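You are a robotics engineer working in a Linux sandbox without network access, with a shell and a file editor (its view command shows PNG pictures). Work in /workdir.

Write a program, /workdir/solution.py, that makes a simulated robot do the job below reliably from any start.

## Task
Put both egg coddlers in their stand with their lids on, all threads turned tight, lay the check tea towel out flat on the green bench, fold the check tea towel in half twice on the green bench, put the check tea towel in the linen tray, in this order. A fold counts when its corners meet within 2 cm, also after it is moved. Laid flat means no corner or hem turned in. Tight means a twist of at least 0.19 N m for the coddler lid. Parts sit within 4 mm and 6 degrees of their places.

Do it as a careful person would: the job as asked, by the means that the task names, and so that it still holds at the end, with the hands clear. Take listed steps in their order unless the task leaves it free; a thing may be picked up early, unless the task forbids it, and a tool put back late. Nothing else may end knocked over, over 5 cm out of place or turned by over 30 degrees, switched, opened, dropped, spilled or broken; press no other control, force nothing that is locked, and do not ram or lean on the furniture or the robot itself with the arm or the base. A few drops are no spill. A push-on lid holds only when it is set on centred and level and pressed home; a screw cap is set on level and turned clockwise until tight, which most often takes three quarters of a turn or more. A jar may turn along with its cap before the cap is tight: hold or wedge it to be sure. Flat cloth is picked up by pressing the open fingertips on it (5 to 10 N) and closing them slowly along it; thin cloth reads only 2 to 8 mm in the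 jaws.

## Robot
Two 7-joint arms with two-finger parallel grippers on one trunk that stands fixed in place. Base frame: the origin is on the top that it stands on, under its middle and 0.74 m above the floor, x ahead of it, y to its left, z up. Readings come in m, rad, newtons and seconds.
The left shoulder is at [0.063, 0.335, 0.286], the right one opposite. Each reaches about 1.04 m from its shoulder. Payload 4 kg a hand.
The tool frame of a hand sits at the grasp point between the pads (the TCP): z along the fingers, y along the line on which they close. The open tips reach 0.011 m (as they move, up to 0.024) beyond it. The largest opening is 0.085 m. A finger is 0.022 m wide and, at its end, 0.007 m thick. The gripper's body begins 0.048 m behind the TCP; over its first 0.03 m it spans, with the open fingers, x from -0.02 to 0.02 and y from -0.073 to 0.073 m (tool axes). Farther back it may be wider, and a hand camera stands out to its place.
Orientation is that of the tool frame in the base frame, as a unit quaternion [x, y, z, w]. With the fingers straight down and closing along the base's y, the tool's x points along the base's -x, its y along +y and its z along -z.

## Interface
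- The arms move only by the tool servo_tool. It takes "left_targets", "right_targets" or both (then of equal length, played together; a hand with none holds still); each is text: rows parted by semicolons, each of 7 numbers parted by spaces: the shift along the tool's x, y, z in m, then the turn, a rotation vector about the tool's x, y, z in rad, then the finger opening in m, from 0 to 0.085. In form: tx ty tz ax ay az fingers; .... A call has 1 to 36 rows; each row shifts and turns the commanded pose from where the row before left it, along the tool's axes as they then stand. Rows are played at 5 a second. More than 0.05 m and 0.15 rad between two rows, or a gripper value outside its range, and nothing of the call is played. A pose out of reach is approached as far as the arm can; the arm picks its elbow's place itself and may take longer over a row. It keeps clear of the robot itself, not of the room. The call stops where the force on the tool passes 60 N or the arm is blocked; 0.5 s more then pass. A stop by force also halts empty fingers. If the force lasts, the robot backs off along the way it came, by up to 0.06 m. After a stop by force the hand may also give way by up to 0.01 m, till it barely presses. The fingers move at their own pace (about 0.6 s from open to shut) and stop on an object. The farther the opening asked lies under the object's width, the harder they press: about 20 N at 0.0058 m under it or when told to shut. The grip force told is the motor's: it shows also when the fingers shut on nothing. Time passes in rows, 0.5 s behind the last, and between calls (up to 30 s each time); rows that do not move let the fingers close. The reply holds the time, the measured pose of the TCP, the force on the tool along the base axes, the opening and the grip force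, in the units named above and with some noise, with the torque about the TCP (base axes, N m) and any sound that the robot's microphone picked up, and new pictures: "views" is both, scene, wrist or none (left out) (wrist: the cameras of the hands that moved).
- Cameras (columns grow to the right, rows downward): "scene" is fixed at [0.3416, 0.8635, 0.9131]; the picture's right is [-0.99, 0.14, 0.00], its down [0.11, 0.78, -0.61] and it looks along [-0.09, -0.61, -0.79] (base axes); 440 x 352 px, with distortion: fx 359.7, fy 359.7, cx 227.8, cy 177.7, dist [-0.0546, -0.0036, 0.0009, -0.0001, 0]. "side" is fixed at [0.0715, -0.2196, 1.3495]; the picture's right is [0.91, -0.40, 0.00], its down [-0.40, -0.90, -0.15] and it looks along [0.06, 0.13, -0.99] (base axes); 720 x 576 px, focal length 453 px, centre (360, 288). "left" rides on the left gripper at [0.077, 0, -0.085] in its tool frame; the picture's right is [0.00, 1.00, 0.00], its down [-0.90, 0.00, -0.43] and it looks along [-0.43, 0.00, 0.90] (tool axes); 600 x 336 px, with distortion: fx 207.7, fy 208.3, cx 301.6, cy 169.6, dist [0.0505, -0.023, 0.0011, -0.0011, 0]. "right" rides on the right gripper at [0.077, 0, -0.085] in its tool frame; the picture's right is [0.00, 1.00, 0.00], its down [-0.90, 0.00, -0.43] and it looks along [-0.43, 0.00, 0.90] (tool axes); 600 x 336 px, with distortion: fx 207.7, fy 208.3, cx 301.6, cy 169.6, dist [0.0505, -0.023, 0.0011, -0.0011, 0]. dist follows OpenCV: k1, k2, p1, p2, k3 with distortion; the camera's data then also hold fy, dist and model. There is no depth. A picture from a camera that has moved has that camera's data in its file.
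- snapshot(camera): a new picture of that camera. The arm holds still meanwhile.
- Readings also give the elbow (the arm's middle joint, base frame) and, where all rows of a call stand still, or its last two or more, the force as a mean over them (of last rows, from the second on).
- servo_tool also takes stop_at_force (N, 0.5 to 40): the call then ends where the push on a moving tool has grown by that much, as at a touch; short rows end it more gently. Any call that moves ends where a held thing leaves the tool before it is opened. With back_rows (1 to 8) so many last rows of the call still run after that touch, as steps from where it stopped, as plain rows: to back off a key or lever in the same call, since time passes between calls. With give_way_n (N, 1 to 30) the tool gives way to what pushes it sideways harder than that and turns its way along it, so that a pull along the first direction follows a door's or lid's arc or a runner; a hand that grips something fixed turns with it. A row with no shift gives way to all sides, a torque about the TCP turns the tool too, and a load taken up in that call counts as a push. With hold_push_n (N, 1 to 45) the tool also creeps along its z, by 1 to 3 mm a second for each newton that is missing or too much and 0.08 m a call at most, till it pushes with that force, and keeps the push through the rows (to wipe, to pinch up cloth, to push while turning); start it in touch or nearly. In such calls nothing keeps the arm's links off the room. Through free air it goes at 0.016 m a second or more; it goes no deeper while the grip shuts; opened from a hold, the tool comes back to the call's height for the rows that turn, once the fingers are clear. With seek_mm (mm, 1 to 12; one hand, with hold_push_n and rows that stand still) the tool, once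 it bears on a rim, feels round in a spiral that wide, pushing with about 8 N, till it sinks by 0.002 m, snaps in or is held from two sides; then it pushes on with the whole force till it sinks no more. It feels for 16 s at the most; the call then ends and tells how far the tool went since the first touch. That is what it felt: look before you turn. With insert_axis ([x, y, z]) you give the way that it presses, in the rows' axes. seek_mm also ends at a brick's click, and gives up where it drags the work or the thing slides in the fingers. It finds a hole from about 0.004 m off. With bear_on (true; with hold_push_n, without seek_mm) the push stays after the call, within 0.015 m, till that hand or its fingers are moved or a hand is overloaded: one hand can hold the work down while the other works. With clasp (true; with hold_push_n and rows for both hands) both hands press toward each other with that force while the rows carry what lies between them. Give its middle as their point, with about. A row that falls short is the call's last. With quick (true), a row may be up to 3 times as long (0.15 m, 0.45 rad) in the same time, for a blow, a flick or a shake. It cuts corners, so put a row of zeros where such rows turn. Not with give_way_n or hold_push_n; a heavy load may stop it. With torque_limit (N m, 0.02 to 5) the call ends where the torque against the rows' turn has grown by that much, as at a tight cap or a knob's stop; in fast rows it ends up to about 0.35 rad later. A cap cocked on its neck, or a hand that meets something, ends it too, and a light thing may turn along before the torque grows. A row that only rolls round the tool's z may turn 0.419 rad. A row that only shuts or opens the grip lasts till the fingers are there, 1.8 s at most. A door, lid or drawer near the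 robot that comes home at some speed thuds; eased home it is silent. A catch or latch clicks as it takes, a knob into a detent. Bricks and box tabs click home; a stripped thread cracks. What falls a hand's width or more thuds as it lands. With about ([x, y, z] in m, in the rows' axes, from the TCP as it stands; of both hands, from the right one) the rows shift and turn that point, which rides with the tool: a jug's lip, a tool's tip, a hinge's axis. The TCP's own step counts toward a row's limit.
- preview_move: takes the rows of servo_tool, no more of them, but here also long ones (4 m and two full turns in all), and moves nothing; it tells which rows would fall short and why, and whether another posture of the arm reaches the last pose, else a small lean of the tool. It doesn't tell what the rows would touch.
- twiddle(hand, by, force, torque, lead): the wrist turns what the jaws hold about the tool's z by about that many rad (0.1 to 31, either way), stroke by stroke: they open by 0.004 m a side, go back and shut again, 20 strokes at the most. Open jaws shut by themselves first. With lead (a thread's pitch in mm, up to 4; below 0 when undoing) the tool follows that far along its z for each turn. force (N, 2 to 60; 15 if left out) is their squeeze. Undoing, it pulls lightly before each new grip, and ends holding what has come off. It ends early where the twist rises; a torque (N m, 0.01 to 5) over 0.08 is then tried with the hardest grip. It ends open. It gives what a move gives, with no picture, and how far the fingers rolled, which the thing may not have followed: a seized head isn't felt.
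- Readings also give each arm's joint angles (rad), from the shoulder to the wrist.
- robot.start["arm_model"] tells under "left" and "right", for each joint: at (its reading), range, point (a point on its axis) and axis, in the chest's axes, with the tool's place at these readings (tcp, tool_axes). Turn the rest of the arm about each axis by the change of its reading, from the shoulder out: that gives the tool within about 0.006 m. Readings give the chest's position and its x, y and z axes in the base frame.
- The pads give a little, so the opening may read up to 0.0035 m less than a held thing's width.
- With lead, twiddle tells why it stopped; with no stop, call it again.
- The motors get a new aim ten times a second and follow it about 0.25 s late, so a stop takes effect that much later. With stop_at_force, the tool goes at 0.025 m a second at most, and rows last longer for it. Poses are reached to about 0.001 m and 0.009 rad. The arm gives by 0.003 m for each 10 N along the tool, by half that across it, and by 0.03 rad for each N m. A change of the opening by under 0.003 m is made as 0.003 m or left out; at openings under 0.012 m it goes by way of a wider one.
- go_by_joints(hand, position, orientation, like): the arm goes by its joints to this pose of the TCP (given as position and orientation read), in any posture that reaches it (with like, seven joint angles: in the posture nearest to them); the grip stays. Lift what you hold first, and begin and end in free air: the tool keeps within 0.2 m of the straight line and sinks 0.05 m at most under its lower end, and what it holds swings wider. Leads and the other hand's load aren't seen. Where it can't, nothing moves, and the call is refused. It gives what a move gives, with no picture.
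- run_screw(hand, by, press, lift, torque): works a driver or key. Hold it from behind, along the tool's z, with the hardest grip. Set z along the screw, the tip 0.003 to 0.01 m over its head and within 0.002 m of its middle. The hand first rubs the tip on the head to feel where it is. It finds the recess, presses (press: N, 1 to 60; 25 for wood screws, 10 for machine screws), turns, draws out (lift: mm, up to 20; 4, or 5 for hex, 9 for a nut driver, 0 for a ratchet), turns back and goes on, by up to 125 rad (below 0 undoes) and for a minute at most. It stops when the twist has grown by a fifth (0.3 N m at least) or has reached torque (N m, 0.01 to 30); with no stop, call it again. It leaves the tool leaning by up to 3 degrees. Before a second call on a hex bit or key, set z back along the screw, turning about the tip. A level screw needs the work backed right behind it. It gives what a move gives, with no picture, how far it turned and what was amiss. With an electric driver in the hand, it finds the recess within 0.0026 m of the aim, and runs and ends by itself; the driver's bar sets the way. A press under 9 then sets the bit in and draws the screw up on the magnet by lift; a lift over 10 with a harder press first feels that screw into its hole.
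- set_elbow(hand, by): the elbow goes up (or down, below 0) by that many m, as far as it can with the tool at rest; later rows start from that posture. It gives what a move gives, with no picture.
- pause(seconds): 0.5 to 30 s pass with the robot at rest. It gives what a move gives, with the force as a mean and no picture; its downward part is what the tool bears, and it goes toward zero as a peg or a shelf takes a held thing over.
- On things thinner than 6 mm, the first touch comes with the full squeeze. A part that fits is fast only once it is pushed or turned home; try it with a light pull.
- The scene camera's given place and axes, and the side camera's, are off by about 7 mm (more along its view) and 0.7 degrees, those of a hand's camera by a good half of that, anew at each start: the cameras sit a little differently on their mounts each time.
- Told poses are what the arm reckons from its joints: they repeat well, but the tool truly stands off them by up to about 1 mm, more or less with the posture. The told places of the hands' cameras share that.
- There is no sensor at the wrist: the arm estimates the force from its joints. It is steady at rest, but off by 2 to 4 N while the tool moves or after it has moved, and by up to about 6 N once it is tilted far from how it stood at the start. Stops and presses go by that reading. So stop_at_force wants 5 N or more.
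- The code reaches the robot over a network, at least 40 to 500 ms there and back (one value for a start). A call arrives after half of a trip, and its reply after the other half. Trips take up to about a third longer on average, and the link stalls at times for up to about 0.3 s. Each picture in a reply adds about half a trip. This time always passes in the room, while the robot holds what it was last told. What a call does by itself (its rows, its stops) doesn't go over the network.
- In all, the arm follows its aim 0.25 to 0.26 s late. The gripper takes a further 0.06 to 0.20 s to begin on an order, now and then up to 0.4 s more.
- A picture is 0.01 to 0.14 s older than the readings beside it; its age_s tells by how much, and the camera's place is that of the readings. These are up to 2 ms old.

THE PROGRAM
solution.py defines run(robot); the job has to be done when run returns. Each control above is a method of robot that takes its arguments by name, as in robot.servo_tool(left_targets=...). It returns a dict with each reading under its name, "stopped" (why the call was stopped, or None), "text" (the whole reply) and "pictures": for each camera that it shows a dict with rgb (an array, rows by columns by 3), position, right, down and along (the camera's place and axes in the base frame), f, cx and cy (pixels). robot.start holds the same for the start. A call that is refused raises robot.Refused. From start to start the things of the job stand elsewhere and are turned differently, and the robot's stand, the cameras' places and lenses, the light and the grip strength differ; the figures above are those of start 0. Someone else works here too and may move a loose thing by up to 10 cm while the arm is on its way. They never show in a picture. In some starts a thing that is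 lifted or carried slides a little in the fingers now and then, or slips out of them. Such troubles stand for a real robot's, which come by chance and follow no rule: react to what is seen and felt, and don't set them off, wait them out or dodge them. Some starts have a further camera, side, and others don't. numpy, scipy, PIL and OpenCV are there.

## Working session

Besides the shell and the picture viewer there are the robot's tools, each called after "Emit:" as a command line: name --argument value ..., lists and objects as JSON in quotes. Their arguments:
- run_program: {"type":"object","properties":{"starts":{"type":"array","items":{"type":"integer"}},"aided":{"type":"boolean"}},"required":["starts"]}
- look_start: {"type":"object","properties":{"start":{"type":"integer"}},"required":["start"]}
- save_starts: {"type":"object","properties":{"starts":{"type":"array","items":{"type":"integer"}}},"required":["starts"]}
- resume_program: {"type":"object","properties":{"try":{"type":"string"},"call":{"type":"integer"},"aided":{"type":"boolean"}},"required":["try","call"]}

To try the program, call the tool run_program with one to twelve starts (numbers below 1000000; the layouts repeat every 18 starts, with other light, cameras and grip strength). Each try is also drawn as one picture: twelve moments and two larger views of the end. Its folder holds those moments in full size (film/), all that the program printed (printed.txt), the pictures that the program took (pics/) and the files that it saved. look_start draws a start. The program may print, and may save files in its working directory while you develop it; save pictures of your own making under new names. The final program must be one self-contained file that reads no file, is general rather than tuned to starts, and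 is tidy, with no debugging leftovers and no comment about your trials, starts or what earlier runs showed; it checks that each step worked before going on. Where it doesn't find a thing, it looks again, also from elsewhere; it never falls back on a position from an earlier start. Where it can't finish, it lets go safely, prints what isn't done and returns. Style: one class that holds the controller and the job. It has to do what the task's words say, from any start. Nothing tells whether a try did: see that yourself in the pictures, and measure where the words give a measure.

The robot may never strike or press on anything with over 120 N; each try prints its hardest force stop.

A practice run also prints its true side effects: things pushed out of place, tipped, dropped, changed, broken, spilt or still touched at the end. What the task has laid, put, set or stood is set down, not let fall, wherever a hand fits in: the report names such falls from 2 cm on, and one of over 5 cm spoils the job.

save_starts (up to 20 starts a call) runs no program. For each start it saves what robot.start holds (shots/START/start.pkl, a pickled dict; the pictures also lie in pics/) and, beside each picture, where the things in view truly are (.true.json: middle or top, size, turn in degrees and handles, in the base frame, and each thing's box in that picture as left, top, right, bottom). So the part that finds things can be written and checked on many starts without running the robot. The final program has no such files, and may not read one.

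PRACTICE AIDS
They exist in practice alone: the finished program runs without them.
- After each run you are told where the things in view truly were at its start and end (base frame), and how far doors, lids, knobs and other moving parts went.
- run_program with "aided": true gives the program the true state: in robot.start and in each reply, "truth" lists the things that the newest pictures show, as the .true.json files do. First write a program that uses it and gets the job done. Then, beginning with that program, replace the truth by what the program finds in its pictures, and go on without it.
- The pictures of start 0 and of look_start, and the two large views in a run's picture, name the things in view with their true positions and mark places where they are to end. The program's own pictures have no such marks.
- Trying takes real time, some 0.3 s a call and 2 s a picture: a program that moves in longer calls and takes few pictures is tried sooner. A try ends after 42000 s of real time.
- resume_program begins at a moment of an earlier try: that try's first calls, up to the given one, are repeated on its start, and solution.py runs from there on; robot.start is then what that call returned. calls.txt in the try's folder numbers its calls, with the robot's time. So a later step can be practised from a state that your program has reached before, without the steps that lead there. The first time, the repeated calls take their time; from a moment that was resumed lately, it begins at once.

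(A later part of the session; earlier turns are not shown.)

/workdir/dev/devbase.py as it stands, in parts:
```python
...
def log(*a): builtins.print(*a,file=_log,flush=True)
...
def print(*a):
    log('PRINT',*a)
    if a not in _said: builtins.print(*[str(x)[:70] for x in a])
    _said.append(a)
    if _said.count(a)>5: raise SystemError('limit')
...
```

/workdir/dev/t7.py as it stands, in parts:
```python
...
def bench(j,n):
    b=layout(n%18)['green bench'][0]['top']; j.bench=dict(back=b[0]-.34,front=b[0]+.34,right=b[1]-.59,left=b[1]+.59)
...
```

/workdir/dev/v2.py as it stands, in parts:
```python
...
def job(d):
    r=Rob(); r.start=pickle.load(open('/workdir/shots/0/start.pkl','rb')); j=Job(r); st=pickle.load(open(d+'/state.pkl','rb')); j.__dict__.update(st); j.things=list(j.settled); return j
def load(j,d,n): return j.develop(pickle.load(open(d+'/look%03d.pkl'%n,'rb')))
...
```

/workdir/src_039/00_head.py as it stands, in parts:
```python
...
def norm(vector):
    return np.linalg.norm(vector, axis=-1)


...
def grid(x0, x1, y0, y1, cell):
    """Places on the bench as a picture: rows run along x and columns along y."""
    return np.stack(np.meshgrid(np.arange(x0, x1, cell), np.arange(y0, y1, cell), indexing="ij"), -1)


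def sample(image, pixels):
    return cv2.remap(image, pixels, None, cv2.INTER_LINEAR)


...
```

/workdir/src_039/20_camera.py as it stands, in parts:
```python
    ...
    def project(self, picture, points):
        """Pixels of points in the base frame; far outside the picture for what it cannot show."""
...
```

View /workdir/view/a.png

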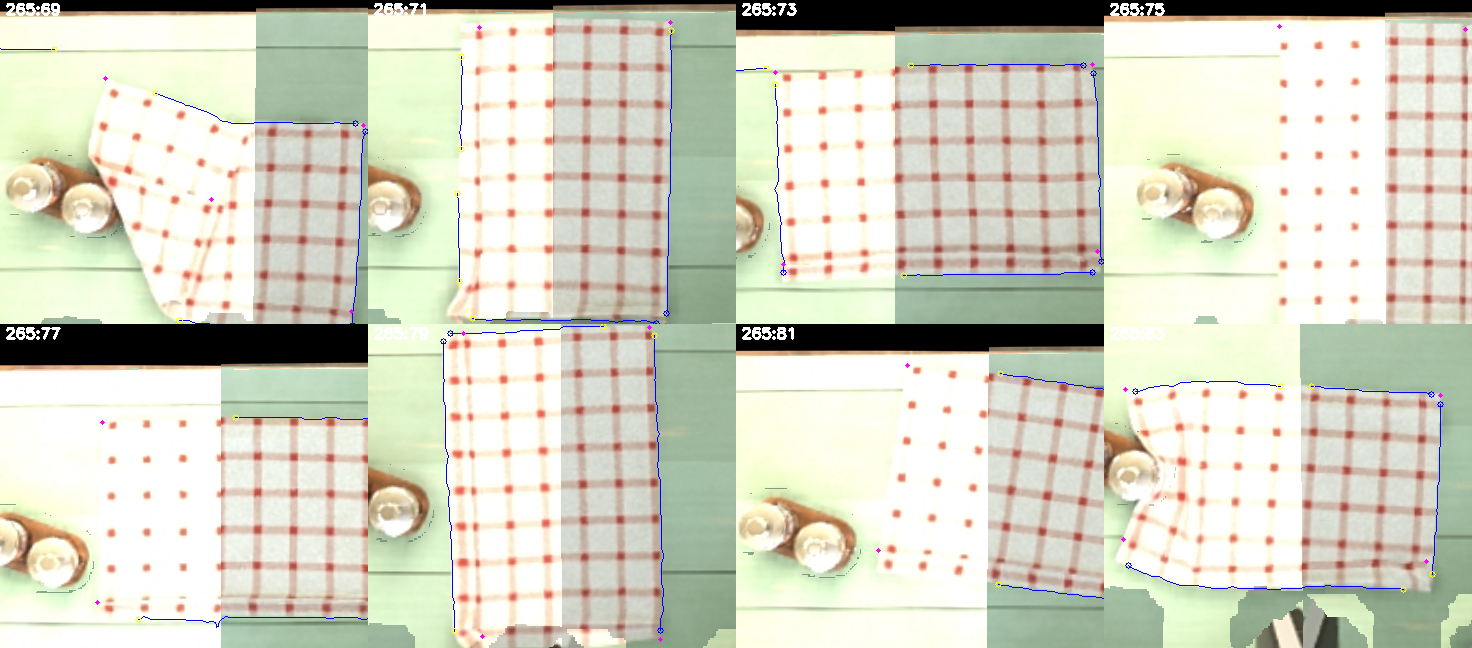

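```bash
cd /workdir; cat > dev/t12.py <<'EOF'
exec(open('/workdir/dev/v2.py').read().split("if __name__")[0])
import glob,re
rows=[]
for d in sorted(glob.glob('/workdir/runs/03[6-9]_start*')):
    ns=[int(x) for x in re.findall(r'VIEW pics (\d+)',open(d+'/log.txt').read())]
    if len(ns)<4: continue
    j=job(d); out=[]
    for side in (1,0):
        v=[]
        for n in ns[2::max(1,len(ns)//4)]:
            p=pickle.load(open(d+'/look%03d.pkl'%(n-side),'rb')); pl=grid(.25,j.bench['front']-.01,-.4,.3,.01)
            px=j.project(p,np.dstack([pl,0*pl[...,0]])); c=sample(p['rgb'],px).reshape(-1,3).astype(float); c=c[c[:,1]>60]
            b=c[c[:,1]>c[:,[0,2]].mean(1)+12]; v.append((np.median(b[:,1]) if len(b) else 255,(c[:,1]>251).mean()))
        out.append('%3.0f-%3.0f sat %2.0f%%'%(min(x[0] for x in v),max(x[0] for x in v),100*max(x[1] for x in v)))
    rows.append((d[-3:],out))
for i in range(0,len(rows),3): print('   '.join('%s L %s R %s'%(a,*o) for a,o in rows[i:i+3]))
EOF
python3 dev/t12.py
```

```text
200 L 166-198 sat  0% R 159-176 sat  0%   202 L 175-181 sat  0% R 181-204 sat  0%   203 L 182-206 sat  0% R 162-185 sat  0%
204 L 167-175 sat  0% R 159-171 sat  0%   205 L 172-190 sat  0% R 184-197 sat  0%   206 L 164-178 sat  0% R 191-207 sat  0%
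209 L 146-165 sat  0% R 165-179 sat  0%   210 L 162-167 sat  0% R 146-168 sat  0%   212 L 170-206 sat  0% R 181-201 sat  0%
214 L 186-207 sat  0% R 188-227 sat 13%   215 L 167-185 sat  0% R 165-185 sat  0%   216 L 167-176 sat  0% R 188-217 sat 13%
217 L 164-179 sat  0% R 163-200 sat  2%   219 L 171-187 sat  0% R 163-178 sat  0%   222 L 188-213 sat  0% R 177-195 sat  0%
223 L 177-191 sat  0% R 183-188 sat  0%   225 L 176-195 sat  0% R 163-182 sat  0%   226 L 189-190 sat  0% R 180-198 sat  0%
227 L 173-199 sat  0% R 176-196 sat  1%   229 L 152-174 sat  0% R 135-148 sat  0%   230 L 152-178 sat  0% R 156-174 sat  0%
231 L 194-206 sat  0% R 189-203 sat  0%   233 L 180-210 sat  0% R 190-207 sat  0%   235 L 186-196 sat  0% R 187-218 sat 11%
236 L 194-208 sat  0% R 185-197 sat  0%   237 L 164-185 sat  0% R 187-202 sat  0%   238 L 169-185 sat  0% R 176-195 sat  0%
239 L 155-175 sat  0% R 152-161 sat  0%   240 L 151-169 sat  0% R 165-193 sat  0%   242 L 191-201 sat  0% R 158-183 sat  0%
244 L 169-182 sat  0% R 161-178 sat  0%   247 L 165-180 sat  0% R 150-169 sat  0%   248 L 174-197 sat  0% R 200-217 sat 23%
249 L 168-187 sat  0% R 151-169 sat  0%   251 L 145-156 sat  0% R 162-177 sat  0%   252 L 182-221 sat  2% R 176-204 sat  0%
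255 L 176-183 sat  0% R 145-154 sat  0%   258 L 166-181 sat  0% R 169-183 sat  0%   259 L 181-214 sat  0% R 181-195 sat  0%
261 L 174-189 sat  0% R 153-179 sat  0%   262 L 149-175 sat  0% R 143-155 sat  0%   263 L 168-187 sat  0% R 173-198 sat  0%
265 L 240-254 sat 76% R 180-191 sat  0%   266 L 160-182 sat  0% R 174-183 sat  0%   268 L 210-221 sat  9% R 202-213 sat  0%
269 L 192-207 sat  0% R 192-212 sat  0%
```

```bash
cd /workdir; cat > dev/f3.py <<'EOF'
"""flat states: true worst corner tuck vs the measures"""
import re,glob,sys,json,numpy as np
R=[]
for run in sys.argv[1:]:
  for d in sorted(glob.glob('/workdir/runs/%s_start*'%run)):
    for m in re.finditer(r'VIEW pics (\d+) (\[\[.*?\]\]) open (\S+) top (\S+)\n   sides \[(.*?)\] stray (\S+)\n(.*)',open(d+'/log.txt').read()):
        ex=np.array(m[5].split(),float); c=np.array(json.loads(m[2]),float)
        if float(m[3])<.96 or abs(ex).max()>.016: continue
        t=[]
        for i in range(4):
            e=c[i-1,:2]+c[i-3,:2]-c[i-2,:2]; inw=c[i-2,:2]-e; t.append(np.linalg.norm(c[i,:2]-c[i-2,:2]))
        sides=sorted(np.linalg.norm(c[i,:2]-c[i-1,:2]) for i in range(4))
        R.append((float(m[6]),d[-3:],m[1],int(315-sides[0]),int(433-sides[2]),int(535-min(t)),int(c[:,2].max()),int(1000*abs(ex).max()),'OK' if 'fold1' in m[7] else ''))
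print('stray run pic | short,long,diag lack | zmax | side err')
L=['%.1f %s:%s %d,%d,%d z%d e%d %s'%(1000*r[0],*r[1:]) for r in sorted(R) if r[0]<.02]
for i in range(0,len(L),4): print(''.join(x.ljust(36) for x in L[i:i+4]))
EOF
python3 dev/f3.py 038 039
```

```text
stray run pic | short,long,diag lack | zmax | side err
5.4 259:57 0,-1,-2 z1 e4 OK         5.8 269:56 0,2,3 z1 e3 OK           6.3 268:57 3,0,0 z10 e5 OK          6.5 248:59 5,2,5 z13 e15            
6.5 263:65 0,0,0 z7 e4 OK           6.6 235:50 -1,2,0 z1 e3 OK          6.7 239:104 0,1,5 z10 e3 OK         6.7 251:48 1,3,1 z6 e2 OK           
6.8 238:57 1,0,0 z3 e4 OK           6.9 242:44 0,-2,-1 z4 e3 OK         7.2 252:81 1,4,4 z1 e2 OK           7.3 236:48 0,0,0 z4 e1 OK           
7.3 266:72 1,1,2 z3 e5 OK           7.4 238:81 9,8,9 z1 e8 OK           7.4 240:63 0,5,1 z13 e3 OK          7.4 249:69 2,2,3 z1 e2 OK           
7.5 235:74 2,2,1 z2 e1 OK           7.5 266:51 1,4,3 z8 e4 OK           7.7 244:42 -1,2,3 z3 e1 OK          8.0 258:60 1,5,5 z7 e3 OK           
8.1 258:76 -1,6,3 z4 e5 OK          8.1 262:62 1,2,2 z1 e5 OK           8.2 239:69 1,0,0 z3 e3 OK           8.2 240:83 0,1,1 z9 e2 OK           
8.2 249:49 0,3,3 z15 e4 OK          8.2 261:49 4,13,12 z9 e12 OK        8.3 238:91 5,6,12 z3 e10 OK         8.7 237:85 6,30,30 z8 e13           
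8.8 247:51 2,3,2 z4 e6 OK           9.0 237:89 4,29,28 z8 e14           9.4 244:62 6,12,10 z21 e1 OK        9.6 237:81 4,31,27 z8 e13           
10.4 261:45 11,1,7 z8 e5 OK         11.1 263:92 12,6,11 z6 e3 OK        11.5 255:52 19,12,22 z7 e9 OK       12.8 249:65 10,4,13 z2 e7           
12.8 262:52 15,14,25 z1 e2          13.2 263:88 15,12,16 z6 e4          13.3 248:61 22,9,20 z15 e11         13.8 262:48 15,14,24 z1 e3          
14.4 258:72 9,6,9 z9 e7             15.2 248:67 14,3,11 z12 e10         
```

```bash
cd /workdir && wc -l src/*.py && cat build.sh
```

```text
   165 src/00_head.py
   273 src/10_motion.py
   330 src/20_camera.py
   266 src/30_coddlers.py
   109 src/40_seeing.py
   261 src/45_cloth.py
   395 src/50_towel.py
    21 src/90_run.py
  1820 total
#!/bin/bash
# build.sh [dev files...] : concatenates src/*.py (and dev overrides) into solution.py
cd /workdir; cat src/*.py "$@" > solution.py
```

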